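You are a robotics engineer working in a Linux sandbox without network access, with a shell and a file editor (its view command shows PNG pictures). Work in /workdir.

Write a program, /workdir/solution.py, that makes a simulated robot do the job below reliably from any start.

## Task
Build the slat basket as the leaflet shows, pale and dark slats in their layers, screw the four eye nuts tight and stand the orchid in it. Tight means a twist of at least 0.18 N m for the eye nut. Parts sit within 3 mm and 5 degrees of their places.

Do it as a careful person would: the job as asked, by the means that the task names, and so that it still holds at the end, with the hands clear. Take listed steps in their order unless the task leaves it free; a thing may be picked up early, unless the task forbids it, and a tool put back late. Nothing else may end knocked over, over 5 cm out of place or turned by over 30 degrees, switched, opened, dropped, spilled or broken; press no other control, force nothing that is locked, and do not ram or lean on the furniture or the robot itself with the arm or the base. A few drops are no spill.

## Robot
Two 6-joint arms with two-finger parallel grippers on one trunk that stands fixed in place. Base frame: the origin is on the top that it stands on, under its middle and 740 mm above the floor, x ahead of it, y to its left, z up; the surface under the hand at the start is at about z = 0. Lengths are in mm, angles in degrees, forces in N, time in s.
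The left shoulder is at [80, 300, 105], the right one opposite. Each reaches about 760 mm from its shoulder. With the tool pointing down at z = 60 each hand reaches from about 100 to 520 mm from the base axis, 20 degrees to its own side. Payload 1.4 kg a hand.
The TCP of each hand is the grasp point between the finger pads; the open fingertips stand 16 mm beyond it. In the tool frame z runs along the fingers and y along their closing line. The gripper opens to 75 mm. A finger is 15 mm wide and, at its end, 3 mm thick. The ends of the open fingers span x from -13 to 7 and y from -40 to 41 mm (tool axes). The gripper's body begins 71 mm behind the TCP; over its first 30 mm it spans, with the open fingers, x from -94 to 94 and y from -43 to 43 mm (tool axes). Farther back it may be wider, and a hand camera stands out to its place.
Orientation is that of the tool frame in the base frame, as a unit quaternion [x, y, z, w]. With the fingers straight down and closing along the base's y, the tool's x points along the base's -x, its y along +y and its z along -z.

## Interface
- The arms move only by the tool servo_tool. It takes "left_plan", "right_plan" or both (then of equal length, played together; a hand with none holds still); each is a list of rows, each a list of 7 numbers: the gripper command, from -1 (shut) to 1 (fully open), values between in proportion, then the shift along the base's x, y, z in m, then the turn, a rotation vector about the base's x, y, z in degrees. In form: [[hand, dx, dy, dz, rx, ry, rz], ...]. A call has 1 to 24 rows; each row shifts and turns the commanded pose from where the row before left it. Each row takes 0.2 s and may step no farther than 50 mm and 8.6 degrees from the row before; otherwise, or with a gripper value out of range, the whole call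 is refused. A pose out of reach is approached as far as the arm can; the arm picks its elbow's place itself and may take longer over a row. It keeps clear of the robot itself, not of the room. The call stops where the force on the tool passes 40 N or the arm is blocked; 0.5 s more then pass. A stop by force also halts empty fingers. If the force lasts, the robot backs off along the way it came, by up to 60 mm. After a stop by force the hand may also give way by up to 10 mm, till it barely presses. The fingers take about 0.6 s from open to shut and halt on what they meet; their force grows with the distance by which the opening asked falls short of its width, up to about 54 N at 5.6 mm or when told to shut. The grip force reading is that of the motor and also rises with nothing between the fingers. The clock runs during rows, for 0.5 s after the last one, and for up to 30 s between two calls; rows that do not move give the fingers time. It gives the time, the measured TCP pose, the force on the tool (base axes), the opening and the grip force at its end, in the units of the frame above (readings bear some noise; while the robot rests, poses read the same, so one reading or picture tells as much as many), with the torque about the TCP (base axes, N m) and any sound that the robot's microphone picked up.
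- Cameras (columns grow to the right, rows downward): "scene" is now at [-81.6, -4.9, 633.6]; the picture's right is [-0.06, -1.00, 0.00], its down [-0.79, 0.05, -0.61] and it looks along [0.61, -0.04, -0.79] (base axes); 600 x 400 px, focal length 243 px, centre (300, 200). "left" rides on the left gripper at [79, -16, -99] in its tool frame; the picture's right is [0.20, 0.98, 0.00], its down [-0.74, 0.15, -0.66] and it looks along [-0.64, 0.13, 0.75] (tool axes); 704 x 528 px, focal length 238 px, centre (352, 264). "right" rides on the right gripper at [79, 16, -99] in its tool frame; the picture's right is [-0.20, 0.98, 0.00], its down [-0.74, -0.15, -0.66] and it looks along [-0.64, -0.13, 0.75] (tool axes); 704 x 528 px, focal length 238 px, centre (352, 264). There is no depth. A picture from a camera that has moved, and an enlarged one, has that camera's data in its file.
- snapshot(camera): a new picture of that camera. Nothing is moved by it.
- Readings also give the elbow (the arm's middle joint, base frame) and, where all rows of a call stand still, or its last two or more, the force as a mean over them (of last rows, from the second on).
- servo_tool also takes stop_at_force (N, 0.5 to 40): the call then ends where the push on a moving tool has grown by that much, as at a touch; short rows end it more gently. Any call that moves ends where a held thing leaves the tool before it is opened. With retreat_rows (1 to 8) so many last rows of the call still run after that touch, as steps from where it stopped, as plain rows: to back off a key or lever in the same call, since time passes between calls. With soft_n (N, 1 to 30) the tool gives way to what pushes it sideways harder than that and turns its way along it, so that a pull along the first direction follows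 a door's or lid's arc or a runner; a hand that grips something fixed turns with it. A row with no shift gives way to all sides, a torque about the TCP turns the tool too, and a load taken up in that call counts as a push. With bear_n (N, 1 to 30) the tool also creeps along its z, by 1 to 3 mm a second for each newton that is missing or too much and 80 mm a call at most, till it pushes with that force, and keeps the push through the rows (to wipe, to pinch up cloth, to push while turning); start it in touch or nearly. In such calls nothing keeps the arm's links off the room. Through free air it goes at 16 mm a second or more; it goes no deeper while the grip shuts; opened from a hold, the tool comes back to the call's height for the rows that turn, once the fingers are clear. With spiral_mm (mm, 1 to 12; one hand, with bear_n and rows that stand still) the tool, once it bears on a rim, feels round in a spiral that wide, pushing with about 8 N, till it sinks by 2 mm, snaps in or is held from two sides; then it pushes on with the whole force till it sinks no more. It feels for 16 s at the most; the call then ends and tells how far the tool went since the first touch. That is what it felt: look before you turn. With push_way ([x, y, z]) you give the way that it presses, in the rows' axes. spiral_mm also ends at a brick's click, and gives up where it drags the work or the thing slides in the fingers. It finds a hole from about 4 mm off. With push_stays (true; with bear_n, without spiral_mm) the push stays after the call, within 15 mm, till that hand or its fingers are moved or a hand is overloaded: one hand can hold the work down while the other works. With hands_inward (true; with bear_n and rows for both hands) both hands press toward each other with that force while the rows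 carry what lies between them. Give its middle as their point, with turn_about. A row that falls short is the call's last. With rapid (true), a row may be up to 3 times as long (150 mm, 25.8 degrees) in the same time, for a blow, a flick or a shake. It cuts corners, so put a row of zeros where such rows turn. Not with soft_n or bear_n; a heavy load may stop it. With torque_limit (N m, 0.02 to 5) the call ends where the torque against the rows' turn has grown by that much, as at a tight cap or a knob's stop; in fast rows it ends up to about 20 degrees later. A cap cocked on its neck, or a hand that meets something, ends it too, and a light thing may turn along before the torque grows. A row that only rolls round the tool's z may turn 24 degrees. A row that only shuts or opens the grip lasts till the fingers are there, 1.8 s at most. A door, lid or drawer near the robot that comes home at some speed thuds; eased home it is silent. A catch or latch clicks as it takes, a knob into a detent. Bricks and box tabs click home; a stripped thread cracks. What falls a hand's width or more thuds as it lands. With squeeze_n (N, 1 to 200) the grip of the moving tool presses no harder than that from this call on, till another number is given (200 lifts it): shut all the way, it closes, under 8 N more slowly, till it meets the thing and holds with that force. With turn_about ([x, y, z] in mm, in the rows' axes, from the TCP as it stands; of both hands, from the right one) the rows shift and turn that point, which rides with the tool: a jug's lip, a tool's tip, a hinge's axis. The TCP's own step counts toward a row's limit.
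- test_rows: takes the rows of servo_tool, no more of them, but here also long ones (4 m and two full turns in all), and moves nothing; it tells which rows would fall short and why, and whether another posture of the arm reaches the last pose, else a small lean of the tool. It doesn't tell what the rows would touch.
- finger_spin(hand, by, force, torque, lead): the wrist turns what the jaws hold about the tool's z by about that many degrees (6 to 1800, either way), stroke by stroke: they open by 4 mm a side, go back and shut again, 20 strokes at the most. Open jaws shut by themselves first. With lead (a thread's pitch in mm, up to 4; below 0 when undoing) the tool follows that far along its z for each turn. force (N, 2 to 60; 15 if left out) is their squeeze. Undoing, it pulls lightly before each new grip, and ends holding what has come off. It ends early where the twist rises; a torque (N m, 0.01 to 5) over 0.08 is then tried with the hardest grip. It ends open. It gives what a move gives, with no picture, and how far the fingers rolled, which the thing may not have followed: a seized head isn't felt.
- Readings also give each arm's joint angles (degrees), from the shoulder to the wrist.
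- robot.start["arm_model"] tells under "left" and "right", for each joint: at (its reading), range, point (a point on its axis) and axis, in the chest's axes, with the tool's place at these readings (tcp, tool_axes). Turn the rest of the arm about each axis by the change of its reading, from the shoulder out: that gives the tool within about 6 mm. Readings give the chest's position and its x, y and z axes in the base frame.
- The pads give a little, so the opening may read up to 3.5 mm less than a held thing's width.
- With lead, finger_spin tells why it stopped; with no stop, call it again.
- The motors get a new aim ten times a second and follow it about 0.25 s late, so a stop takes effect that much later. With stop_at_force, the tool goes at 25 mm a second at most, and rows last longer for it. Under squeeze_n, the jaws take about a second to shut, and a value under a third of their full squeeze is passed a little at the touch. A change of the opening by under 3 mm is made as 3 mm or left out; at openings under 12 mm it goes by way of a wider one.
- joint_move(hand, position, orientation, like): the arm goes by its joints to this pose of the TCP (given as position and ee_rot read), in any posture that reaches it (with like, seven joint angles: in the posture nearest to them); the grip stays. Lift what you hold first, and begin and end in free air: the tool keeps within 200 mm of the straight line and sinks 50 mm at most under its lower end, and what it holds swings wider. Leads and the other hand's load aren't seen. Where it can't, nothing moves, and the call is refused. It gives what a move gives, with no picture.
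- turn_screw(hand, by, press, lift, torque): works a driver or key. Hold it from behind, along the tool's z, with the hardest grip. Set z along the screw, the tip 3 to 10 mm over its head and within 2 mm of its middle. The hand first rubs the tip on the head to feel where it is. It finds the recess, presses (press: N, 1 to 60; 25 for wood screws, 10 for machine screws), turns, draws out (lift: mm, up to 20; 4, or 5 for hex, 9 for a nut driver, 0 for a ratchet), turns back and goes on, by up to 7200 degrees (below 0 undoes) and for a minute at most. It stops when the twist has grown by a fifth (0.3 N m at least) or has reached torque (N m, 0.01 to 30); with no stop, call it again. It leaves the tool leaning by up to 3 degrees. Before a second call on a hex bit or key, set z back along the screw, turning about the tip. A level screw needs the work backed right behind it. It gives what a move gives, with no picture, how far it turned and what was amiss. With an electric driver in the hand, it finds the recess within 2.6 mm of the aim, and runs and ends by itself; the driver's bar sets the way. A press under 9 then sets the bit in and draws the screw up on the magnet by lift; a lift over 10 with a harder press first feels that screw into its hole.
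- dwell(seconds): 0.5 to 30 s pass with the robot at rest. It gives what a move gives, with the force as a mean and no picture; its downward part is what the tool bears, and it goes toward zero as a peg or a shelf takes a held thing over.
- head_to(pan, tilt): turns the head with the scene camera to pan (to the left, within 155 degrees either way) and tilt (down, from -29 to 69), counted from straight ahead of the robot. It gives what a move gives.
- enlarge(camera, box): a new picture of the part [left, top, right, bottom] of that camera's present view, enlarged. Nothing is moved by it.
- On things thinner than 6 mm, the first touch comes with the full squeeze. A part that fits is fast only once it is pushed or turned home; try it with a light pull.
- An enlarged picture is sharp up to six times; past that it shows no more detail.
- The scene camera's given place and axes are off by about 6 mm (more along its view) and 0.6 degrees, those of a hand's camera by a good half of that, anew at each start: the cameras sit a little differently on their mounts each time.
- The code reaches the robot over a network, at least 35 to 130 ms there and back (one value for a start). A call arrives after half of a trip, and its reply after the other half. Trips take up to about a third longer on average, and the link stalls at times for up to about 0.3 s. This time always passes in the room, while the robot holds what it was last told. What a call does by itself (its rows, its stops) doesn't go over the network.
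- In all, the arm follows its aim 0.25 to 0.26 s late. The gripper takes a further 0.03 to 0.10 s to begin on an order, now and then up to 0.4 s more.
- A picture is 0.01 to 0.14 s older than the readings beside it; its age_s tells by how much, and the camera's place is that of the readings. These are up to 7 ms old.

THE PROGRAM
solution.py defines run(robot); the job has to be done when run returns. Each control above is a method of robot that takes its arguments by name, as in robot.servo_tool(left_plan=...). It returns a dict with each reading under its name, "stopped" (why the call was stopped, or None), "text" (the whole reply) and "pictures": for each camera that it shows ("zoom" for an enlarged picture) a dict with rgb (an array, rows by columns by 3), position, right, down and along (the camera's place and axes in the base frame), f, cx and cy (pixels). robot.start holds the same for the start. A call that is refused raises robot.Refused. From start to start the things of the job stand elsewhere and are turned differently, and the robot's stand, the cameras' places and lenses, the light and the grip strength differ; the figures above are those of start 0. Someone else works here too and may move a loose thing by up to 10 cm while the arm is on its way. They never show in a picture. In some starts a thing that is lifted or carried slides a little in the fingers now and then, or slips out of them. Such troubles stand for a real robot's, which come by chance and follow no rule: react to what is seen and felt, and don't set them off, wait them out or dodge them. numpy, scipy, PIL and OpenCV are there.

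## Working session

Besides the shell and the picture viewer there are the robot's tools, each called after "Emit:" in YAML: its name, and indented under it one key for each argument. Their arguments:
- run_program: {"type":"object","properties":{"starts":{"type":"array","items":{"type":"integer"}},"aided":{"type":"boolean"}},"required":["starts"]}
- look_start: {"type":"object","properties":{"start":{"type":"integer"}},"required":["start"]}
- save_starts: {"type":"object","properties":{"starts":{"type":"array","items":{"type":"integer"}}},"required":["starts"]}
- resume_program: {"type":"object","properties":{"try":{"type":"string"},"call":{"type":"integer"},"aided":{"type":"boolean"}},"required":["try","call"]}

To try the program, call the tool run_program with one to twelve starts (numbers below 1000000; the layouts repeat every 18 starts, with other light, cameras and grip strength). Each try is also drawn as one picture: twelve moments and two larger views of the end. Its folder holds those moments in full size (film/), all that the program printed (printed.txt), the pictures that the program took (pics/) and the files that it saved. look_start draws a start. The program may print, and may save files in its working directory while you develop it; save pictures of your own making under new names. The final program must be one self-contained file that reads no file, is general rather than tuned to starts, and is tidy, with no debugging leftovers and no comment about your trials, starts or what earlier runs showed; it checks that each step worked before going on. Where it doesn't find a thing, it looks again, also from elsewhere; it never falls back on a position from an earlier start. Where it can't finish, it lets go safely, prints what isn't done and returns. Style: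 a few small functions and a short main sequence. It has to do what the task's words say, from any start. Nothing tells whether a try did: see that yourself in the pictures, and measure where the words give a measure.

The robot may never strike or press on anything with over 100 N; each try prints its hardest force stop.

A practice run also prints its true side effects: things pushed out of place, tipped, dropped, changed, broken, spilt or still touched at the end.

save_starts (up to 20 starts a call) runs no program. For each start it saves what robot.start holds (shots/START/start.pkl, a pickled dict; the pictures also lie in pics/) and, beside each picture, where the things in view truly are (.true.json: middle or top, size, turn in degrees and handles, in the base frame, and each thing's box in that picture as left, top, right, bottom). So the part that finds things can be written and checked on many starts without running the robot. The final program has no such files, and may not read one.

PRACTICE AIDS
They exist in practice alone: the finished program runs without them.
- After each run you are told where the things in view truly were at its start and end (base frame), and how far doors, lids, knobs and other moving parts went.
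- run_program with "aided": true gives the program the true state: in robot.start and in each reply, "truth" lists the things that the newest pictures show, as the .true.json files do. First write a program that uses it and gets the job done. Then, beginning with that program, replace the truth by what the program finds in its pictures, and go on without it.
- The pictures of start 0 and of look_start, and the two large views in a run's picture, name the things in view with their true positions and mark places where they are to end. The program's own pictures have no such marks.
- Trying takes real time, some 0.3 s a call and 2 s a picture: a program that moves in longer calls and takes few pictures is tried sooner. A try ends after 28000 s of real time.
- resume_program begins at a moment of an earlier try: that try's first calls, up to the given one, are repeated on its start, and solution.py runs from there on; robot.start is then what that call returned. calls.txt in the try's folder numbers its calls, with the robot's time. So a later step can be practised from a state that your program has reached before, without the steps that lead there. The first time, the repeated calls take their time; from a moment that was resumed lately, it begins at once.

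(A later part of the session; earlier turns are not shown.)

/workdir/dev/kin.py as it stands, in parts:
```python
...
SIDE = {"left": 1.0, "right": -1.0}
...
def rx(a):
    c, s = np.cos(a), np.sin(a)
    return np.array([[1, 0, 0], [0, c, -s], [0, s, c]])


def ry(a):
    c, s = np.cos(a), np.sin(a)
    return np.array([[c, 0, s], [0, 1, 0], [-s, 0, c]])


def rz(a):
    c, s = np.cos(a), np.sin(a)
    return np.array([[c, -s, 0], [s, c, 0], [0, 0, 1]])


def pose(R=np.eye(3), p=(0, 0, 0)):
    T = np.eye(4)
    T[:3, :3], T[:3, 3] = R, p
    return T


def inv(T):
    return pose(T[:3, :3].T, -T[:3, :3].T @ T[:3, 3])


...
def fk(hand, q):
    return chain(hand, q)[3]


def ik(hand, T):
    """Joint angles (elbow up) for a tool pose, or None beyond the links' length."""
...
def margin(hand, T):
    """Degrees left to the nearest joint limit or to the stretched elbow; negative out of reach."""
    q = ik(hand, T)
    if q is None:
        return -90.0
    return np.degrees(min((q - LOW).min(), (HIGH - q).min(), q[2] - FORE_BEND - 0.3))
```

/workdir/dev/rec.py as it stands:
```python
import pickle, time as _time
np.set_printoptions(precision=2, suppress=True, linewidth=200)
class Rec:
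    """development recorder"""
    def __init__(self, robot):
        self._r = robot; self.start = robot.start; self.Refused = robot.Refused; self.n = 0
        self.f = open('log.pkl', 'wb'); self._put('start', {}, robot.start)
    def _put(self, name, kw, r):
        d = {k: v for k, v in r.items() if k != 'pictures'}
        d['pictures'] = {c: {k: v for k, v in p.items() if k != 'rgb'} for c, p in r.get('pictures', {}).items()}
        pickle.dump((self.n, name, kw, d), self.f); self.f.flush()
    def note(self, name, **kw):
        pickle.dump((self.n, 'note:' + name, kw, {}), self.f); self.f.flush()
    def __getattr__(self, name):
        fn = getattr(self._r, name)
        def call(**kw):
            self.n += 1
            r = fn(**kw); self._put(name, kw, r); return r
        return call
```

```bash
cd /workdir; d=$(ls -d runs/* | tail -1); ls $d $d/pics | grep -v json | tr '\n' ' '; cat $d/printed.txt
```

```text
runs/005_start0: calls.txt film film.png log.pkl pics printed.txt solution.py  runs/005_start0/pics: 000_left.png 000_right.png 000_scene.png 008_right.png 009_zoom.png 010_zoom.png 011_zoom.png 012_zoom.png 015_right.png 016_zoom.png 017_zoom.png 018_zoom.png 019_zoom.png 023_right.png 024_zoom.png 025_zoom.png 026_zoom.png 027_zoom.png 031_right.png 032_zoom.png 033_zoom.png 034_zoom.png 035_zoom.png 1 t 0.8 err [0. 0. 0.] [0. 0. 0.] dq [ 0.    0.05  0.03 -0.    0.    0.  ] F [-0.1, 0.4, -0.3] [0.02, -0.02, -0.02] None []
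time: 0.8
left_position: [397.9, 296.4, 110.2]
left_ee_rot: [0.0, 1.0, -0.003, -0.01]
left_contact_force: [-0.2, 0.3, -0.5]
left_mean force: [-0.37, -0.01, -0.42]
left_ft_torque: [-0.01, -0.03, 0.01]
left_width: 75.1
left_grasp_force: 0.2
left_joint angles: [0.4, 25.8, 0.0, 76.5, 78.9, 89.6, 0.5]
left_elbow: [195.0, 299.0, 343.1]
right_position: [179.7, -532.2, 118.1]
right_ee_rot: [0.0, 1.0, -0.003, 0.0]
right_contact_force: [-0.1, 0.4, -0.3]
right_mean force: [-0.26, 0.01, -0.38]
right_ft_torque: [0.02, -0.02, -0.02]
right_width: 75.1
right_grasp_force: 0.0
right_joint angles: [-54.7, 2.4, 0.0, 103.8, 73.6, 90.2, -54.7]
right_elbow: [78.0, -325.1, 368.9]
right joints allow a turn about the tool's z of: [180.0, -60.0]
chest position: [0.1, 0.1, 105.0]
chest axes: [[1.0, 0.0, 0.0], [0.0, 1.0, 0.0], [0.0, 0.0, 1.0]]
head pan, tilt: [-3.5, 52.2]
2 t 1.7 err [0. 0. 0.] [0. 0. 0.] dq [ 0.    0.05  0.03 -0.    0.    0.  ] F [-0.1, 0.0, 0.8] [-0.01, -0.01, -0.01] None []
3 t 2.5 err [0. 0. 0.] [0. 0. 0.] dq [ 0.    0.05  0.03 -0.    0.    0.  ] F [-0.6, -0.1, -0.9] [0.02, -0.02, -0.01] None []
4 t 3.8 err [ 0.   1.2 -1. ] [ 0.13  0.3  -0.09] dq [0.2  0.07 0.13 0.09 0.18 0.28] F [-0.5, 2.6, -3.6] [-0.07, 0.01, -0.06] None []
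margin 21.15445284173454
5 t 6.4 err [-2.2 -1.   1.4] [0.02 0.13 0.28] dq [-0.05 -0.37 -0.09  0.45 -0.16 -0.25] F [0.6, -0.8, 2.0] [-0.08, 0.0, 0.03] None []
6 t 7.2 err [-1.9 -1.1  1.4] [-0.06  0.11  0.15] dq [-0.05 -0.27 -0.09  0.45 -0.16 -0.25] F [-0.7, -1.3, -0.7] [-0.05, -0.04, 0.03] None []
margin 13.445195776290625
12 t 9.6 err [ 0.6 -0.9  0.6] [0.21 0.08 0.15] dq [-0.3   0.1  -0.23  0.15 -0.32 -0.33] F [-4.4, -3.7, -3.8] [0.0, -0.08, 0.06] None []
13 t 10.5 err [ 1.  -0.6  0.9] [ 0.21 -0.04  0.15] dq [-0.3   0.1  -0.33  0.05 -0.32 -0.33] F [-1.1, -0.4, -0.2] [0.05, -0.01, 0.02] None []
margin 3.007193355219243
19 t 14.3 err [-0.7  0.9  0.2] [-0.17 -0.13 -0.08] dq [ 0.32 -0.12  0.06 -0.09  0.24  0.24] F [-5.4, -1.9, -3.7] [0.02, -0.01, -0.1] None []
20 t 15.2 err [-0.5  0.5  0.4] [-0.17 -0.13 -0.08] dq [ 0.22 -0.12  0.06 -0.09  0.34  0.34] F [-2.3, -0.6, -0.9] [-0.01, -0.04, -0.02] None []
margin 7.195148553662942
26 t 19.8 err [ 0.6  2.3 -0.1] [ 0.35 -0.2   0.35] dq [ 0.21  0.02  0.02 -0.4  -0.24 -0.05] F [1.5, 2.1, 0.7] [0.03, 0.01, 0.04] None []
27 t 20.6 err [ 0.6  2.4 -0.2] [ 0.35 -0.2   0.35] dq [ 0.21  0.02  0.02 -0.4  -0.24 -0.15] F [0.9, 0.2, 0.2] [0.02, 0.01, 0.01] None []
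33 t 23.0 err [-2.2 -1.6 -0.9] [-0.19  0.3  -0.27] dq [-0.1  -0.3   0.57  0.15  0.08  0.17] F [-3.8, -2.4, -2.9] [-0.01, 0.03, -0.01] None []
34 t 23.8 err [-0.8 -1.2  0.5] [-0.05 -0.04 -0.36] dq [-0.01 -0.19  0.11  0.12  0.1   0.26] F [-0.9, -0.1, -0.5] [0.0, -0.03, -0.04] None []
     [360.2, -126.2, 190.5]
35 t 24.7 err [-0.3 -1.3  0.6] [ 0.04 -0.04 -0.23] dq [-0.12 -0.18  0.04  0.1   0.03  0.04] F [-1.9, -1.0, -1.4] [-0.01, -0.04, -0.04] None []
     [361.7, -126.3, 190.6]
36 t 25.5 err [-1.4 -1.2  0.7] [ 0.04 -0.04 -0.23] dq [-0.03 -0.38  0.27  0.07  0.16  0.13] F [-1.5, -0.1, -0.1] [0.0, -0.04, -0.03] None []
     [361.6, -126.2, 190.7]
37 t 26.3 err [-1.8 -0.4 -0.1] [-0.09 -0.04 -0.13] dq [ 0.16 -0.28  0.41  0.05  0.18  0.21] F [-0.2, -0.4, -0.2] [-0.01, -0.01, -0.02] None []
     [362.2, -125.4, 189.9]
38 t 27.2 err [-1.  -0.3  0.3] [-0.09 -0.15 -0.13] dq [ 0.14 -0.27  0.25  0.02  0.11  0.2 ] F [-2.3, -0.2, -1.4] [-0.02, 0.0, -0.04] None []
     [364.0, -125.3, 190.3]
39 t 28.0 err [-2.  -0.3  0.3] [-0.09 -0.15 -0.13] dq [ 0.23 -0.47  0.49 -0.    0.13  0.28] F [-0.9, -0.3, -1.6] [0.0, -0.03, -0.03] None []
     [364.0, -125.3, 190.3]
40 t 28.9 err [-1.  -0.3  0.4] [-0.09 -0.15 -0.13] dq [ 0.14 -0.27  0.25  0.02  0.11  0.2 ] F [-1.1, -1.4, -1.8] [-0.02, -0.01, -0.07] None []
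     [364.0, -125.3, 190.4]
41 t 29.7 err [-0.2  0.2  0.7] [ 0.   -0.15  0.  ] dq [ 0.06 -0.08 -0.09  0.05  0.08  0.11] F [-0.4, -0.2, -0.5] [-0.02, -0.02, 0.01] None []
     [363.8, -124.8, 190.7]
42 t 30.6 err [0.4 0.2 0.8] [ 0.   -0.15  0.  ] dq [ 0.07  0.12 -0.33  0.07  0.06  0.03] F [0.1, 0.3, 0.6] [-0.03, 0.01, 0.02] None []
     [363.4, -124.8, 190.8]
43 t 31.4 err [ 0.  -0.1 -1. ] [-0.25  0.19  0.07] dq [ 0.08  0.22 -0.06  0.1   0.13 -0.06] F [1.2, -0.6, 0.4] [-0.01, 0.01, 0.0] None []
     [362.0, -125.1, 189.0]
44 t 32.2 err [-0.9 -0.9 -1. ] [-0.25  0.3   0.07] dq [-0.01  0.01  0.21  0.12  0.1  -0.14] F [2.4, 0.9, 0.7] [-0.08, 0.0, -0.01] None []
     [360.1, -125.9, 189.0]
45 t 33.1 err [-0.4 -0.6 -1.3] [-0.25  0.3   0.07] dq [ 0.    0.2  -0.03  0.25  0.08 -0.13] F [2.6, 0.9, 2.3] [0.0, 0.06, 0.01] None []
     [359.6, -125.6, 188.7]
46 t 34.0 err [ 0.5 -0.4 -1.3] [-0.25  0.3   0.07] dq [-0.09  0.4  -0.26  0.27  0.05 -0.22] F [1.6, 0.1, 0.3] [-0.01, -0.02, 0.03] None []
     [359.5, -125.4, 188.7]
47 t 34.8 err [ 1.  -0.8 -0.5] [-0.13  0.19  0.09] dq [-0.18  0.39 -0.39  0.29  0.02 -0.31] F [0.8, 1.2, 0.6] [-0.03, -0.01, 0.06] None []
     [359.0, -125.8, 189.5]
48 t 35.6 err [ 0.7 -1.3 -0.5] [-0.13  0.19  0.09] dq [-0.23  0.26 -0.23  0.23 -0.02 -0.35] F [1.0, 0.1, 1.1] [-0.04, 0.02, 0.01] None []
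     [358.7, -125.3, 189.5]
49 t 36.5 err [-0.3 -1.4 -0.6] [-0.15  0.3   0.21] dq [-0.17  0.13 -0.07  0.28 -0.06 -0.39] F [-0.5, -0.5, 0.2] [0.03, 0.0, 0.04] None []
     [357.7, -124.4, 189.4]
50 t 37.3 err [-0.4 -2.1 -0.6] [-0.15  0.3   0.21] dq [-0.32 -0.    0.09  0.23 -0.11 -0.43] F [-0.8, -0.7, -0.3] [-0.01, -0.02, 0.05] None []
     [357.6, -124.1, 189.4]
51 t 38.2 err [-1.3 -1.  -0.4] [-0.06  0.3   0.34] dq [-0.06 -0.14  0.26  0.17 -0.15 -0.27] F [0.5, -0.4, -1.6] [-0.05, 0.01, 0.03] None []
     [356.7, -122.0, 189.6]
52 t 39.0 err [-1.2 -1.5 -0.3] [-0.06  0.3   0.34] dq [-0.11 -0.27  0.32  0.11 -0.19 -0.31] F [-0.5, -1.0, -0.9] [0.01, 0.01, 0.03] None []
     [356.8, -121.5, 189.7]
53 t 39.8 err [-0.9 -1.3  0.7] [0.07 0.08 0.25] dq [-0.15 -0.3   0.18  0.06 -0.23 -0.35] F [0.5, -1.2, -0.2] [-0.05, 0.0, -0.01] None []
     [357.1, -120.3, 190.7]
54 t 40.7 err [-0.9 -0.6  0.7] [0.07 0.08 0.25] dq [-0.11 -0.07 -0.08  0.21 -0.19 -0.21] F [0.0, -1.1, -0.2] [-0.04, 0.01, 0.03] None []
     [357.1, -120.6, 190.7]
55 t 41.5 err [-0.8  0.1  0.9] [0.09 0.08 0.13] dq [ 0.04 -0.04 -0.24  0.27 -0.15 -0.07] F [-1.0, -1.2, 0.5] [0.02, 0.02, -0.01] None []
     [357.2, -120.9, 190.9]
56 t 42.4 err [-0.9 -0.2 -0.8] [-0.13  0.3   0.09] dq [-0.02  0.1   0.09  0.23 -0.11 -0.03] F [0.6, -0.4, 0.2] [-0.01, 0.0, 0.0] None []
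     [357.1, -122.2, 189.2]
57 t 43.3 err [-0.9  0.6 -0.7] [-0.13  0.3   0.09] dq [ 0.13  0.23 -0.07  0.28 -0.06  0.11] F [0.7, 0.7, 0.4] [-0.04, -0.01, -0.02] None []
     [357.1, -122.4, 189.3]
58 t 44.1 err [-1.   0.4 -0.5] [-0.13  0.42  0.09] dq [ 0.07  0.16 -0.13  0.33 -0.02  0.05] F [0.8, 0.2, 0.8] [0.02, 0.01, -0.08] None []
     [357.0, -123.6, 189.5]
59 t 45.0 err [-0.2 -0.3 -0.6] [-0.23  0.42 -0.04] dq [-0.08  0.29 -0.29  0.39 -0.08 -0.01] F [1.1, 0.8, 0.6] [0.04, -0.02, -0.03] None []
     [357.8, -125.3, 189.4]
60 t 45.9 err [-0.3  0.7 -0.5] [-0.23  0.42 -0.04] dq [ 0.07  0.42 -0.44  0.44 -0.03  0.14] F [0.2, 1.1, 1.4] [0.0, 0.0, -0.03] None []
     [357.7, -125.3, 189.5]
61 t 46.7 err [ 0.   1.  -0.8] [-0.23  0.42 -0.04] dq [ 0.11  0.45 -0.5   0.49  0.01  0.08] F [1.0, 1.7, 1.4] [-0.01, 0.04, -0.01] None []
     [358.0, -126.0, 189.2]
62 t 47.5 err [ 0.1  0.8 -1.8] [-0.23  0.42 -0.04] dq [ 0.11  0.49 -0.19  0.24  0.01  0.08] F [0.1, 0.6, 0.3] [-0.04, -0.03, -0.02] None []
     [358.1, -126.2, 189.2]
63 t 48.3 err [-0.1  1.2 -2.7] [-0.25  0.42  0.07] dq [0.21 0.42 0.03 0.1  0.01 0.08] F [-3.8, -1.4, -4.5] [0.02, -0.03, 0.01] None []
     [357.9, -125.8, 189.3]
64 t 49.2 err [ 0.5  0.3 -2.9] [-0.25  0.3   0.07] dq [ 0.01  0.35  0.24 -0.15  0.01  0.08] F [-0.2, 0.6, -0.7] [0.01, -0.02, 0.0] None []
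     [358.5, -126.7, 190.1]
65 t 50.0 err [ 0.5  0.6 -1.2] [-0.11  0.19 -0.02] dq [ 0.01  0.28 -0.04 -0.    0.01  0.08] F [0.0, 0.2, -1.5] [-0.03, -0.02, -0.03] None []
     [358.5, -126.4, 192.8]
66 t 50.9 err [-0.2  0.5 -2.4] [-0.25  0.3   0.07] dq [ 0.11  0.22  0.28 -0.15  0.01  0.08] F [-0.7, 0.4, 0.0] [-0.01, -0.04, 0.0] None []
     [357.8, -126.5, 192.6]
67 t 51.8 err [ 0.1  0.  -0.8] [-0.11  0.08 -0.02] dq [ 0.01  0.15  0.1  -0.1   0.01 -0.02] F [-1.3, -0.5, -1.0] [0.0, -0.02, -0.03] None []
     [358.1, -127.0, 195.2]
68 t 52.6 err [0.1 0.1 0.2] [-0.11  0.08 -0.02] dq [ 0.01  0.22 -0.22  0.15  0.01 -0.02] F [0.1, 0.6, 0.2] [-0.02, -0.01, -0.02] None []
     [358.1, -126.9, 195.2]
69 t 53.5 err [0.2 0.2 0.8] [-0.11  0.08 -0.02] dq [ 0.01  0.28 -0.44  0.3   0.01 -0.02] F [0.0, 0.4, 1.0] [-0.02, 0.0, -0.05] None []
     [358.2, -126.8, 194.8]
70 t 54.4 err [ 0.  -0.2  0. ] [-0.23  0.3  -0.04] dq [ 0.01  0.25 -0.46  0.45  0.01 -0.02] F [2.0, 0.6, 2.8] [-0.04, 0.06, -0.07] None []
     [358.0, -127.2, 193.0]
71 t 55.2 err [-1.5 -0.3 -1.1] [-0.23  0.42 -0.04] dq [ 0.11  0.22 -0.07  0.4   0.01  0.08] F [1.1, 0.6, 0.9] [-0.04, 0.01, 0.01] None []
     [356.5, -127.3, 190.9]
72 t 56.1 err [-1.4 -0.7 -0.7] [-0.23  0.42 -0.04] dq [ 0.01  0.09  0.01  0.34  0.01 -0.02] F [3.9, 2.8, 3.4] [-0.04, 0.07, 0.0] None []
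     [356.6, -127.7, 190.3]
73 t 57.0 err [-1.6 -0.3  0.1] [-0.23  0.42 -0.04] dq [ 0.11  0.25 -0.3   0.59  0.01  0.08] F [0.0, 0.6, 0.7] [0.0, 0.04, 0.03] None []
     [356.4, -127.3, 190.1]
74 t 57.8 err [-0.6  0.1 -0.6] [-0.25  0.3   0.07] dq [ 0.11  0.21 -0.11  0.34  0.01  0.08] F [1.1, 1.2, 1.2] [0.0, 0.02, -0.07] None []
     [357.4, -126.9, 188.4]
75 t 58.6 err [-0.5 -0.2 -0.1] [-0.25  0.3   0.07] dq [ 0.01  0.28 -0.32  0.39  0.01 -0.02] F [0.5, 0.9, 0.7] [-0.05, 0.04, -0.01] None []
     [357.5, -127.2, 187.9]
```

```bash
cd /workdir/dev; cat > mont.py <<'E'
import sys
from PIL import Image
def mont(fs,out,cols=2,scale=1.0):
    ims=[Image.open(f) if isinstance(f,str) else Image.fromarray(f) for f in fs]
    w=int(max(i.width for i in ims)*scale);h=int(max(i.height for i in ims)*scale)
    im=Image.new('RGB',(w*cols,h*((len(ims)+cols-1)//cols)))
    for k,i in enumerate(ims): im.paste(i.resize((int(i.width*scale),int(i.height*scale)),Image.LANCZOS),((k%cols)*w,(k//cols)*h))
    im.save(out)
if __name__=='__main__':
    mont(sys.argv[4:],sys.argv[1],int(sys.argv[2]),float(sys.argv[3]))
E
p=../runs/005_start0/pics; python3 mont.py /tmp/a.png 2 1 $p/0{08,15,23,31}_right.png; python3 mont.py /tmp/b.png 2 1 $p/0{16,17,18,19}_zoom.png; cat $p/016_zoom.json $p/015_right.json
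```

```text
{"position": [252.7, -109.0, 257.1], "right": [0.1874, 0.9796, 0.0734], "down": [0.4714, -0.1553, 0.8681], "along": [0.8618, -0.128, -0.4909], "f": 953.6, "cx": 704.0, "cy": 816.0, "age_s": 0.046}{"position": [252.7, -109.0, 257.1], "right": [0.1874, 0.9796, 0.0734], "down": [0.4714, -0.1553, 0.8681], "along": [0.8618, -0.128, -0.4909], "f": 238.4, "cx": 352.0, "cy": 264.0, "age_s": 0.026}
```

View /tmp/a.png

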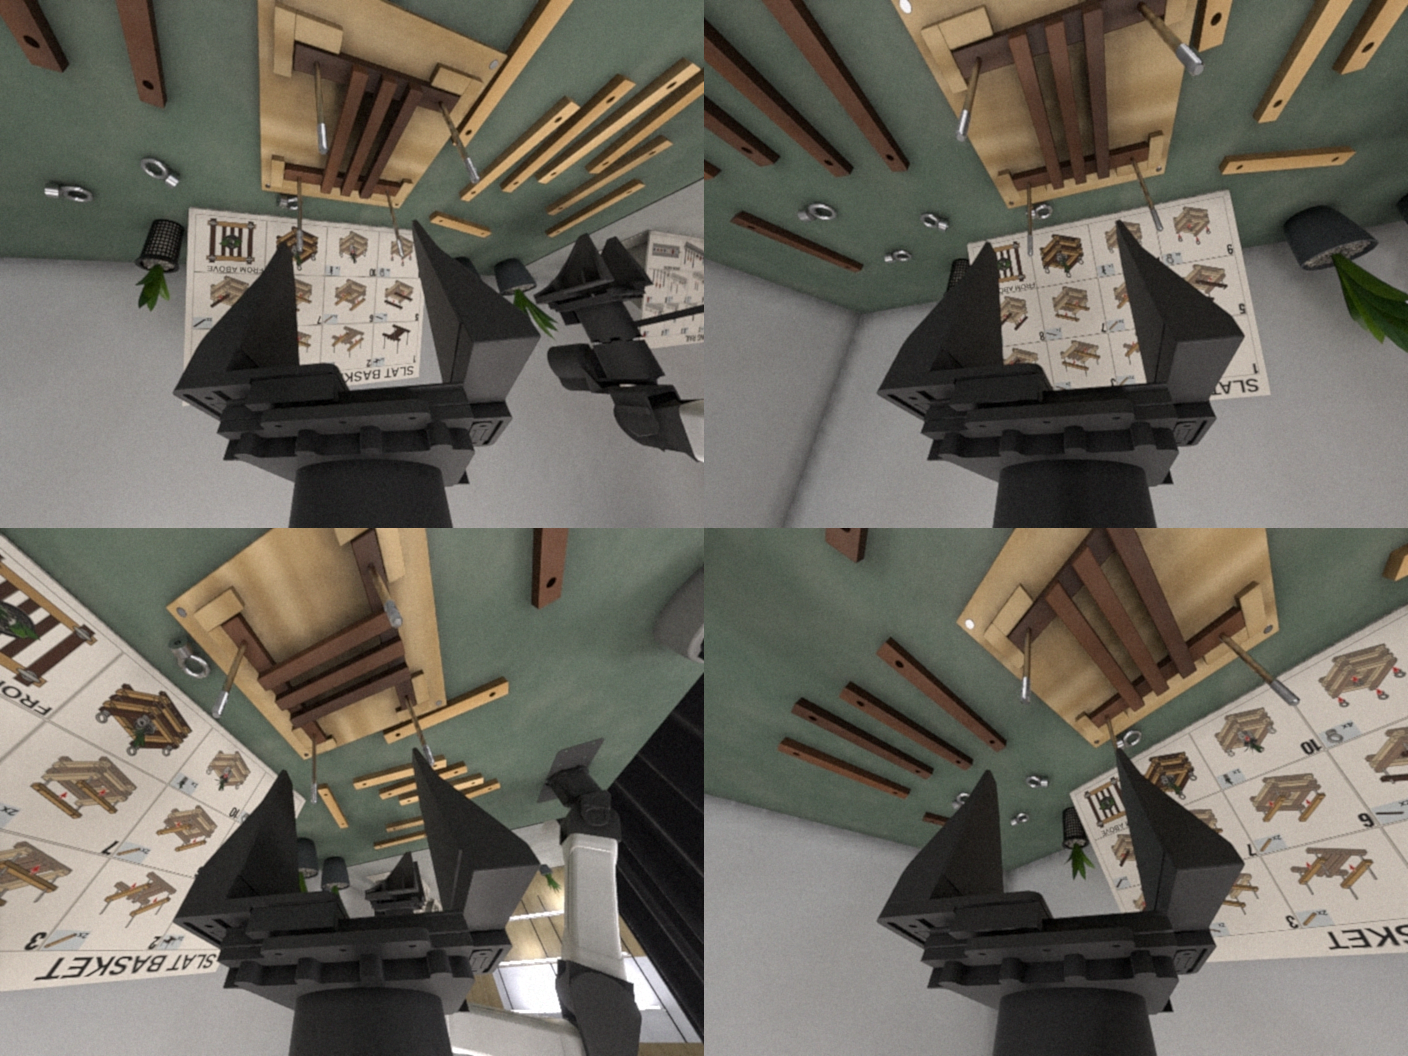

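View /tmp/b.png

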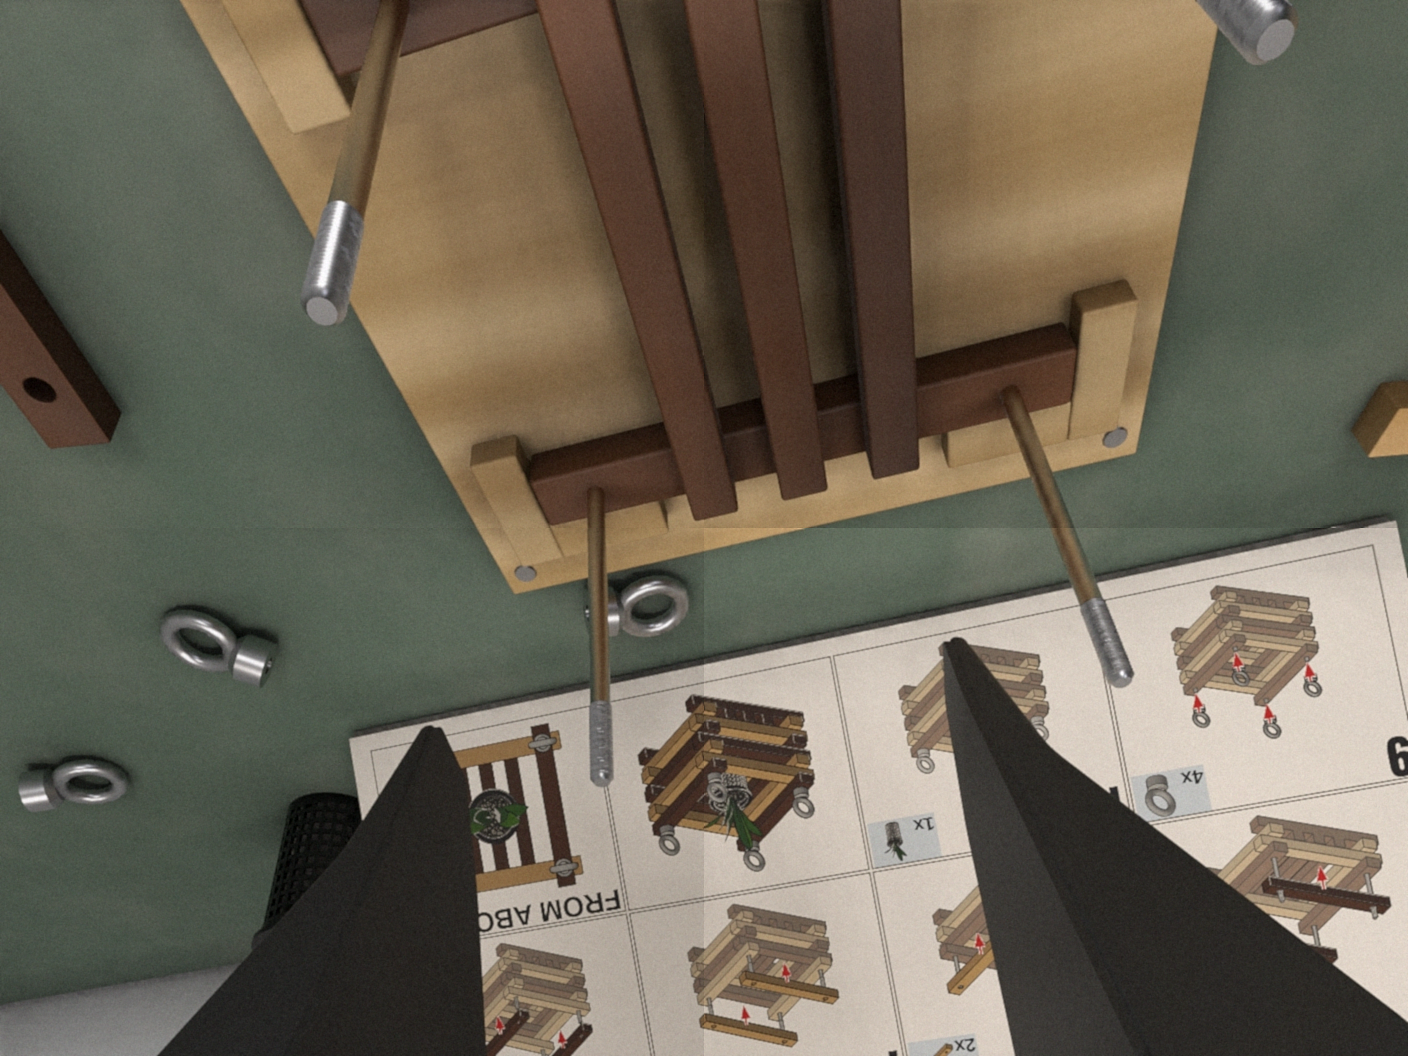

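```bash
cd /workdir/dev; cat > t.py <<'E'
from kin import *
import json
from scipy.optimize import least_squares
np.set_printoptions(precision=2,suppress=True,linewidth=200)
def cam(f):
    j=json.load(open(f));return pose(np.array([j['right'],j['down'],j['along']]).T,j['position']),j['f'],j['cx'],j['cy']
def P(n,p):
    bx,by,bz,rs,rt,fx,fy,cx1,cy1,cz=p
    k,sx,sy=n
    return {'board':[sx*bx,sy*by,bz],'foot':[sx*rs,sy*rs,bz+14],'tip':[sx*rs,sy*rs,rt],'floor':[sx*fx,sy*fy,bz+28],'cross':[sx*(rs-9),sy*80,bz+14]}[k]
S=lambda x,y:((x-900)/1.5,y/1.5)
views=[(cam('../runs/003_start0/pics/009_zoom.json'),{('board',1,1):S(1061,160),('board',1,-1):S(1477,143),('board',-1,-1):S(1567,507),('board',-1,1):S(1075,530),
('foot',1,1):S(1156,205),('foot',1,-1):S(1408,194),('foot',-1,1):S(1175,417),('foot',-1,-1):S(1451,404),('tip',1,1):S(1159,50),('tip',1,-1):S(1437,38),('tip',-1,1):S(1179,270),('tip',-1,-1):S(1490,257),
('floor',1,1):S(1213,174),('floor',1,-1):S(1350,168),('floor',-1,1):S(1239,417),('floor',-1,-1):S(1393,409),('cross',-1,1):S(1132,405),('cross',-1,-1):S(1490,388),('cross',1,1):S(1119,223)}),
(cam('../runs/005_start0/pics/016_zoom.json'),{('board',1,-1):(516,593),('board',1,1):(1137,454),('foot',1,-1):(596,494),('foot',1,1):(1010,394),('tip',1,-1):(602,779),('tip',1,1):(1122,679),('tip',-1,-1):(322,310),('tip',-1,1):(1274,39),('floor',1,-1):(695,520),('floor',1,1):(919,470),('cross',1,-1):(530,478),('cross',1,1):(1075,346),('cross',-1,-1):(338,76)}),
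(cam('../runs/005_start0/pics/023_right.json'),{('board',1,-1):(166,608-528),('board',1,1):(305,758-528),('board',-1,1):(445,707-528),('foot',1,-1):(244,645-528),('foot',1,1):(316,736-528),('foot',-1,1):(405,698-528),('foot',-1,-1):(373,569-528),('tip',1,-1):(217,715-528),('tip',1,1):(314,802-528),('tip',-1,-1):(395,623-528)}),
(cam('../runs/005_start0/pics/008_right.json'),{('board',1,-1):(261,189),('board',1,1):(409,209),('board',-1,1):(508,60),('foot',1,-1):(299,179),('foot',1,1):(389,195),('foot',-1,1):(442,105),('foot',-1,-1):(317,64),('tip',-1,1):(475,179),('tip',-1,-1):(323,151),('tip',1,-1):(300,250)})]
def res(x):
    B=pose(rz(x[2]),[x[0],x[1],0]);out=[]
    for i,((T,f,cx,cy),pts) in enumerate(views):
        d=x[13+6*i:19+6*i];C=T@pose(Rot.from_rotvec(d[:3],degrees=True).as_matrix(),d[3:])
        for n,uv in pts.items():
            p=inv(C)@B@np.r_[P(n,x[3:13]),1];out+=[f*p[0]/p[2]+cx-uv[0],f*p[1]/p[2]+cy-uv[1]]
        out+=list(d/([.4,.4,.4,3,3,3] if i==0 else [2,2,2,5,5,5]))
    return np.array(out)
x0=np.r_[370,-125,0,100,105,8,60,135,80,35,0,0,0,np.zeros(6*len(views))]
r=least_squares(res,x0);print(r.x[:13],np.degrees(r.x[2]));print(r.x[13:].reshape(-1,6));print(r.fun)
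E
python3 t.py
```

```text
[  378.49  -101.99     0.01   108.33   108.63     6.33    62.45   126.99    70.53    33.69  7249.1    246.81 -4210.1 ] 0.4345314489171085
[[ 0.58 -0.02 -0.46  0.89 -0.94  6.16]
 [ 1.75 -1.39  0.81  3.1   1.38 -3.55]
 [ 1.04 -0.25  2.39  4.62 -0.98 -6.84]
 [ 2.68 -1.6   1.07  5.69  3.54 -4.37]]
[ 0.13  0.21 -0.05 -0.04  0.79 -0.97 -0.42  0.55  0.03  0.91 -0.86  1.06 -0.94  1.45 -0.17  1.16 -0.74 -0.07  0.43  0.64 -0.71  1.12  0.75  0.44  0.45 -0.77 -0.05 -0.61  1.34 -1.95  0.58 -1.55  0.83
 -0.53 -2.93 -0.48  1.65 -0.75  1.46 -0.05 -1.16  0.3  -0.31  2.05 -2.21 -0.27 -0.26 -2.04 -0.43 -2.87  0.03 -2.32 -0.33  0.33 -0.6   0.89  0.13 -0.96 -0.16  0.17  0.45  1.38  0.57 -0.39  0.76  3.23
  1.29  1.97  0.41  0.74  0.88 -0.69  0.4   0.62  0.28 -0.71  1.06  0.32 -0.74  2.13  0.85 -1.07  0.99 -1.81 -1.61 -0.55  1.1  -0.24 -2.39 -0.15 -0.38 -0.24 -0.66  0.5   1.17  0.88  0.52 -0.12  1.19
  0.92 -0.2  -1.37  2.79  1.67 -8.38  1.19  1.17 -1.87  1.7  -0.52 -0.26 -2.03 -0.55 -0.64  0.72  1.71  1.61  2.48 -0.98 -1.39  0.02 -0.27  1.34 -0.8   0.53  1.14  0.71 -0.87]
```

```bash
cd /workdir/dev; cat > e2.py <<'E'
def read(r,h):
    return pose(Rot.from_quat(r[h+'_ee_rot']).as_matrix(), r[h+'_position'])
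def tool(p,yaw,tilt,lean=0): return pose(rz(np.radians(yaw))@ry(np.radians(180-tilt))@rx(np.radians(lean)),p)
def joint_rows(h,A,B,g):
    qa,qb=ik(h,A),ik(h,B)
    for n in range(1,200):
        Ts=[A]+[fk(h,qa+(qb-qa)*k/n) for k in range(1,n+1)]
        rows=[[g,*((b[:3,3]-a[:3,3])/1000).tolist(),*Rot.from_matrix(b[:3,:3]@a[:3,:3].T).as_rotvec(degrees=True).tolist()] for a,b in zip(Ts,Ts[1:])]
        if all(np.linalg.norm(r[1:4])<.045 and np.linalg.norm(r[4:])<8 for r in rows): return rows,min(T[2,3] for T in Ts)
def run(robot):
    robot=Rec(robot); rng=np.random.default_rng(1)
    J=np.array([378,-102,0]) if robot.start['right_position'][0]<300 else np.array([380,200,0])
    for h in ('right','left'):
        cmd=read(robot.start,h); s=SIDE[h]
        def go(T,g=1):
            nonlocal cmd
            rows,_=joint_rows(h,cmd,T,g)
            for i in range(0,len(rows),24):
                r=robot.servo_tool(**{h+'_plan':rows[i:i+24]})
                if r['stopped']: print(r['stopped'])
            cmd=T
            return robot.servo_tool(**{h+'_plan':[[g,0,0,0,0,0,0]]*2})
        up=cmd.copy();up[2,3]+=20;go(up)
        p=cmd[:3,3].copy();p[2]=230;q=ik(h,cmd)
        go(tool(p,np.degrees(-s*q[0]),25))
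        n=0
        while n<22:
            p=J+[rng.uniform(-200,20),rng.uniform(-220,220),rng.uniform(190,300)]
            T=tool(p,rng.uniform(-120,120),rng.uniform(-10,40),rng.uniform(-15,15))
            if margin(h,T)<4 or joint_rows(h,cmd,T,1)[1]<185 or p[0]<200: continue
            c=inv(T)@np.r_[J,1];c=c[:3]-[79,-16*s,-99]
            rgt=np.array([.2*s,.98,0]);al=np.array([-.64,.13*s,.75]);dn=np.cross(al,rgt)
            z=c@al;u,v=352+238*(c@rgt)/z,264+238*(c@dn)/z
            if z<0 or not(180<u<520 and 90<v<200): continue
            n+=1;g=[1,1,0,-.5,-1][n%5]
            go(T,g);robot.snapshot(camera=h)
            u=int(np.clip(u,176,528));v=int(np.clip(v,132,396))
            robot.enlarge(camera=h,box=[u-176,v-132,u+176,v+132])
        go(tool([250,s*480,230],s*40,20))
E
cat kin.py rec.py e2.py > ../solution.py
```

```text
(no output)
```

Emit:
run_program:
  starts: [0,18,7]

```text
start 0: the program ran to its end; ended at 159 s after 188 calls; force stops 0; side effects: none; picture: runs/006_start0/film.png
truly, at the start (base frame, mm): pale slat middle [278.0, 14.0, 7.0], turned 4.0 degrees; pale slat middle [362.0, 109.0, 7.0], turned -6.0 degrees; pale slat middle [331.0, 155.0, 7.0], turned 2.0 degrees; pale slat middle [302.0, 203.0, 7.0], turned 179.0 degrees; dark slat middle [182.0, -151.0, 7.0], turned -82.0 degrees; dark slat middle [311.0, -293.0, 7.0], turned -9.0 degrees; dark slat middle [298.0, -364.0, 7.0], turned -5.0 degrees; dark slat middle [266.0, -424.0, 7.0], turned -5.0 degrees; pale slat middle [270.0, 254.0, 7.0], turned 10.0 degrees; pale slat middle [363.0, 314.0, 7.0], turned -3.0 degrees; pale slat middle [426.0, 399.0, 7.0], turned 1.0 degrees; pale slat middle [511.0, 158.0, 7.0], turned -101.0 degrees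; dark slat middle [262.0, -506.0, 7.0], turned 178.0 degrees; dark slat middle [472.0, -551.0, 7.0], turned 10.0 degrees; basket orchid middle [612.0, -359.0, 72.0], turned -1.0 degrees; eye nut middle [539.0, -442.0, 7.0], turned 162.0 degrees
truly, at the end (base frame, mm): pale slat middle [278.0, 14.0, 7.0], turned 4.0 degrees; pale slat middle [362.0, 109.0, 7.0], turned -6.0 degrees; pale slat middle [331.0, 155.0, 7.0], turned 2.0 degrees; pale slat middle [302.0, 203.0, 7.0], turned 179.0 degrees; dark slat middle [182.0, -151.0, 7.0], turned -82.0 degrees; dark slat middle [311.0, -293.0, 7.0], turned -9.0 degrees; dark slat middle [298.0, -364.0, 7.0], turned -5.0 degrees; dark slat middle [266.0, -424.0, 7.0], turned -5.0 degrees; pale slat middle [270.0, 254.0, 7.0], turned 10.0 degrees; pale slat middle [363.0, 314.0, 7.0], turned -3.0 degrees; pale slat middle [426.0, 399.0, 7.0], turned 1.0 degrees; pale slat middle [511.0, 158.0, 7.0], turned -101.0 degrees; dark slat middle [262.0, -506.0, 7.0], turned 178.0 degrees; dark slat middle [472.0, -551.0, 7.0], turned 10.0 degrees; basket orchid middle [612.0, -359.0, 72.0], turned -1.0 degrees; eye nut middle [539.0, -442.0, 7.0], turned 162.0 degrees

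start 18: the program ran to its end; ended at 157 s after 188 calls; force stops 0; side effects: none; picture: runs/006_start18/film.png
truly, at the start (base frame, mm): pale slat middle [278.0, 14.0, 7.0], turned 4.0 degrees; pale slat middle [362.0, 109.0, 7.0], turned -6.0 degrees; pale slat middle [331.0, 155.0, 7.0], turned 2.0 degrees; pale slat middle [302.0, 203.0, 7.0], turned 179.0 degrees; dark slat middle [182.0, -151.0, 7.0], turned -82.0 degrees; dark slat middle [311.0, -293.0, 7.0], turned -9.0 degrees; dark slat middle [298.0, -364.0, 7.0], turned -5.0 degrees; dark slat middle [266.0, -424.0, 7.0], turned -5.0 degrees; pale slat middle [270.0, 254.0, 7.0], turned 10.0 degrees; pale slat middle [363.0, 314.0, 7.0], turned -3.0 degrees; pale slat middle [426.0, 399.0, 7.0], turned 1.0 degrees; pale slat middle [511.0, 158.0, 7.0], turned -101.0 degrees; dark slat middle [262.0, -506.0, 7.0], turned 178.0 degrees; dark slat middle [472.0, -551.0, 7.0], turned 10.0 degrees; basket orchid middle [612.0, -359.0, 72.0], turned -1.0 degrees; eye nut middle [539.0, -442.0, 7.0], turned 162.0 degrees
truly, at the end (base frame, mm): pale slat middle [278.0, 14.0, 7.0], turned 4.0 degrees; pale slat middle [362.0, 109.0, 7.0], turned -6.0 degrees; pale slat middle [331.0, 155.0, 7.0], turned 2.0 degrees; pale slat middle [302.0, 203.0, 7.0], turned 179.0 degrees; dark slat middle [182.0, -151.0, 7.0], turned -82.0 degrees; dark slat middle [311.0, -293.0, 7.0], turned -9.0 degrees; dark slat middle [298.0, -364.0, 7.0], turned -5.0 degrees; dark slat middle [266.0, -424.0, 7.0], turned -5.0 degrees; pale slat middle [270.0, 254.0, 7.0], turned 10.0 degrees; pale slat middle [363.0, 314.0, 7.0], turned -3.0 degrees; pale slat middle [426.0, 399.0, 7.0],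 turned 1.0 degrees; pale slat middle [511.0, 158.0, 7.0], turned -101.0 degrees; dark slat middle [262.0, -506.0, 7.0], turned 178.0 degrees; dark slat middle [472.0, -551.0, 7.0], turned 10.0 degrees; basket orchid middle [612.0, -359.0, 72.0], turned -1.0 degrees; eye nut middle [539.0, -442.0, 7.0], turned 162.0 degrees

start 7: the program ran to its end; ended at 150 s after 188 calls; force stops 0; side effects: none; picture: runs/006_start7/film.png
truly, at the start (base frame, mm): pale slat middle [333.0, 337.0, 7.0], turned -161.0 degrees; pale slat middle [303.0, 410.0, 7.0], turned -5.0 degrees; pale slat middle [306.0, 465.0, 7.0], turned -2.0 degrees; pale slat middle [323.0, 505.0, 7.0], turned -1.0 degrees; dark slat middle [264.0, 43.0, 7.0], turned -170.0 degrees; dark slat middle [305.0, -22.0, 7.0], turned 3.0 degrees; dark slat middle [311.0, -67.0, 7.0], turned 1.0 degrees; dark slat middle [320.0, -128.0, 7.0], turned 177.0 degrees; pale slat middle [188.0, 582.0, 7.0], turned -13.0 degrees; pale slat middle [164.0, 695.0, 7.0], turned -16.0 degrees; pale slat middle [492.0, 601.0, 7.0], turned 137.0 degrees; pale slat middle [471.0, 380.0, 7.0], turned -71.0 degrees; dark slat middle [164.0, -139.0, 7.0], turned 74.0 degrees; dark slat middle [443.0, -38.0, 7.0], turned -94.0 degrees; basket orchid middle [353.0, -289.0, 72.0], turned 89.0 degrees; eye nut middle [387.0, -171.0, 7.0], turned 160.0 degrees
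truly, at the end (base frame, mm): pale slat middle [333.0, 337.0, 7.0], turned -161.0 degrees; pale slat middle [303.0, 410.0, 7.0], turned -5.0 degrees; pale slat middle [306.0, 465.0, 7.0], turned -2.0 degrees; pale slat middle [323.0, 505.0, 7.0], turned -1.0 degrees; dark slat middle [264.0, 43.0, 7.0], turned -170.0 degrees; dark slat middle [305.0, -22.0, 7.0], turned 3.0 degrees; dark slat middle [311.0, -67.0, 7.0], turned 1.0 degrees; dark slat middle [320.0, -128.0, 7.0], turned 177.0 degrees; pale slat middle [188.0, 582.0, 7.0], turned -13.0 degrees; pale slat middle [164.0, 695.0, 7.0], turned -16.0 degrees; pale slat middle [492.0, 601.0, 7.0], turned 137.0 degrees; pale slat middle [471.0, 380.0, 7.0], turned -71.0 degrees; dark slat middle [164.0, -139.0, 7.0], turned 74.0 degrees; dark slat middle [443.0, -38.0, 7.0], turned -94.0 degrees; basket orchid middle [353.0, -289.0, 72.0], turned 89.0 degrees; eye nut middle [387.0, -171.0, 7.0], turned 160.0 degrees
stopped in row 18 (right hand): the arm was blocked (forearm on something outside); the commanded pose is now the measured one
```

```bash
cd /workdir; ls runs; cd dev; d=$(ls -d ../runs/*start18 | tail -1); python3 mont.py /tmp/a.png 4 0.6 $(ls $d/pics/*right.png | sed -n 2,7p) $(ls $d/pics/*left.png | sed -n 2,7p)
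```

```text
002_start1
003_start0
004_start2
005_start0
006_start0
006_start18
006_start7
```

View /tmp/a.png

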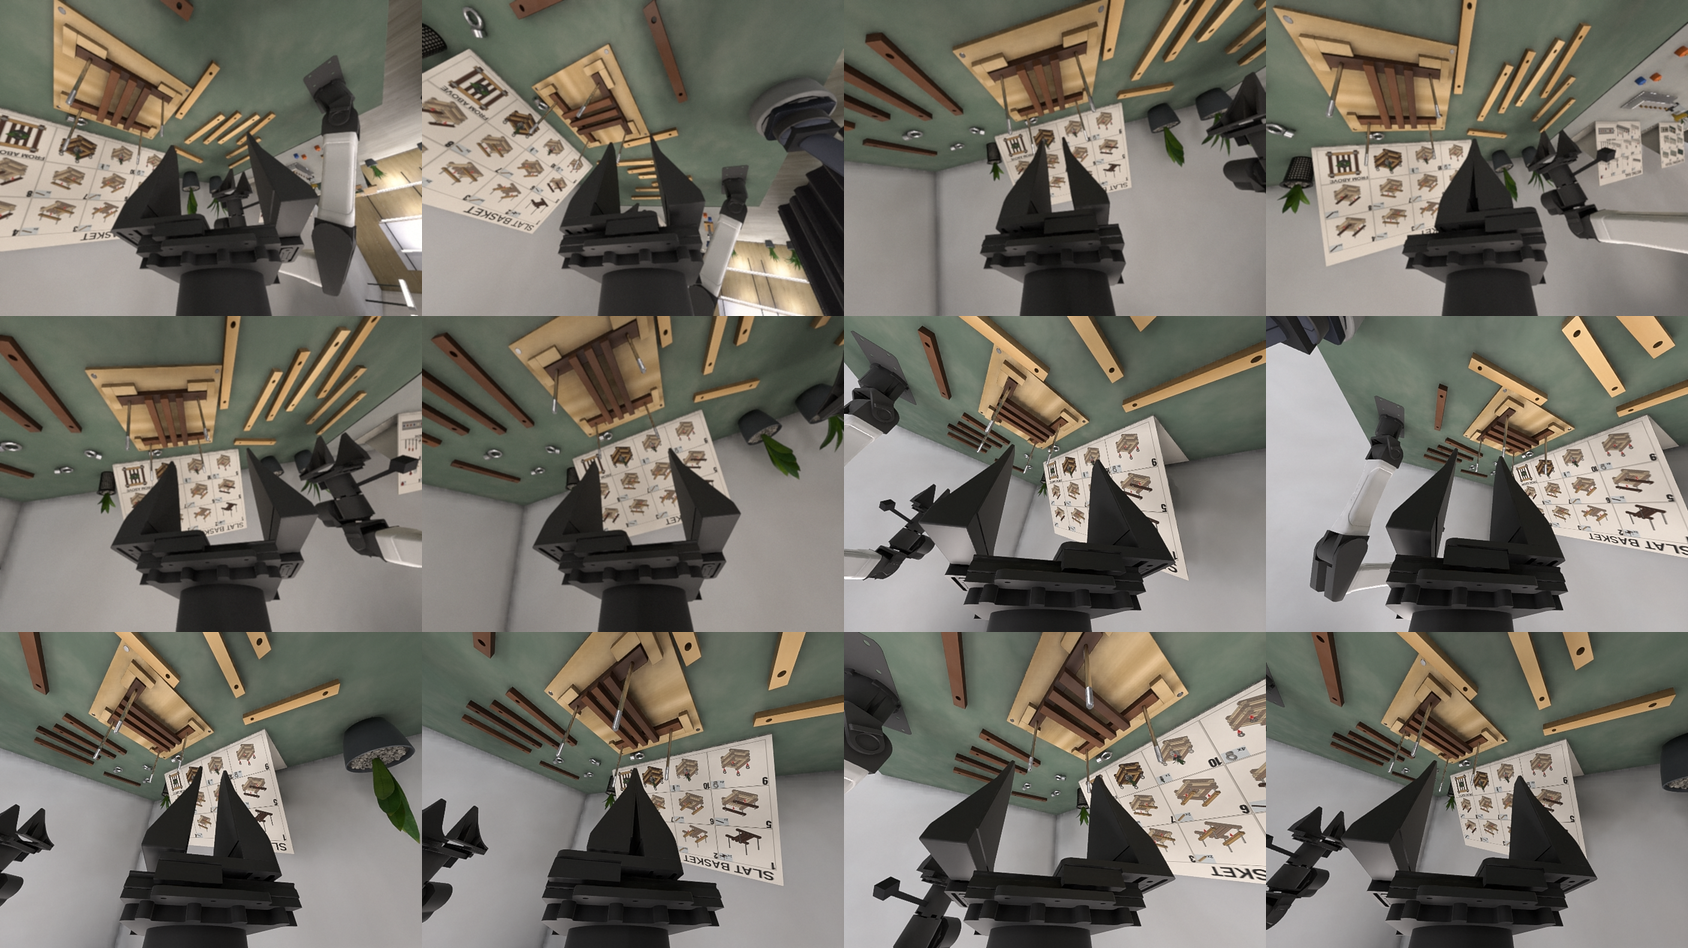

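```bash
cd /workdir/dev; cat > data.py <<'E'
import pickle,glob,os,numpy as np
from PIL import Image
np.set_printoptions(precision=2,suppress=True,linewidth=200)
def log(run):
    out=[]
    with open(f'/workdir/runs/{run}/log.pkl','rb') as f:
        while True:
            try: out.append(pickle.load(f))
            except Exception: break
    return out
def pics(run):
    "yield (n, camera, picture dict, last readings)"
    last=None
    for n,name,kw,r in log(run):
        if 'left_position' in r: last=r
        for c,p in r.get('pictures',{}).items():
            f=f'/workdir/runs/{run}/pics/{n:03d}_{c}.png'
            if os.path.exists(f):
                p=dict(p);p['file']=f
                yield n,kw.get('camera',c),c=='zoom',p,last
def rgb(p):
    p['rgb']=np.array(Image.open(p['file']).convert('RGB'));return p
E
cat > t.py <<'E'
from data import *
import cv2
from mont import mont
L=log('006_start7')
for n,name,kw,r in L:
    if r.get('stopped'): print(n,r['right_position'],r['right_elbow'],r['right_joint angles'],r['right_contact_force'],r['left_position'])
print([k for k in L[4][3]],L[4][1]);print([(l[1],list(l[3])) for l in L if l[1] in('snapshot','enlarge')][:2])
ims=[]
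for run,k in (('006_start0',4),('006_start7',50),('006_start18',60)):
    P=list(pics(run));p=rgb(P[k][3])
    l=np.log(cv2.GaussianBlur(p['rgb'].astype(np.float32),(0,0),.8)+4)
    g=lambda a:np.dstack([np.clip(a,0,255).astype(np.uint8)]*3)
    ims+=[p['rgb'],g(128+300*(l[...,0]-l[...,1])),g(64+300*(l[...,1]-l[...,2]))]
mont(ims,'/tmp/a.png',3,.8)
E
python3 t.py
```

```text
93 [345.7, -365.9, 248.8] [59.0, -299.9, 368.0] [-21.4, -4.5, 0.0, 82.2, 76.3, 71.8, -12.2] [1.0, -0.7, 1.0] [399.4, 295.9, 123.6]
['stopped', 'text', 'time', 'left_position', 'left_ee_rot', 'left_contact_force', 'left_mean force', 'left_ft_torque', 'left_width', 'left_grasp_force', 'left_joint angles', 'left_elbow', 'right_position', 'right_ee_rot', 'right_contact_force', 'right_mean force', 'right_ft_torque', 'right_width', 'right_grasp_force', 'right_joint angles', 'right_elbow', "right joints allow a turn about the tool's z of", 'chest position', 'chest axes', 'head pan, tilt', 'pictures'] servo_tool
[('snapshot', ['stopped', 'text', 'taken', 'pictures']), ('enlarge', ['stopped', 'text', '2.00 times; it has an f, cx and cy of its own', 'pictures'])]Traceback (most recent call last):
  File "/workdir/dev/t.py", line 10, in <module>
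    P=list(pics(run));p=rgb(P[k][3])
                            ~^^^
IndexError: list index out of range
```

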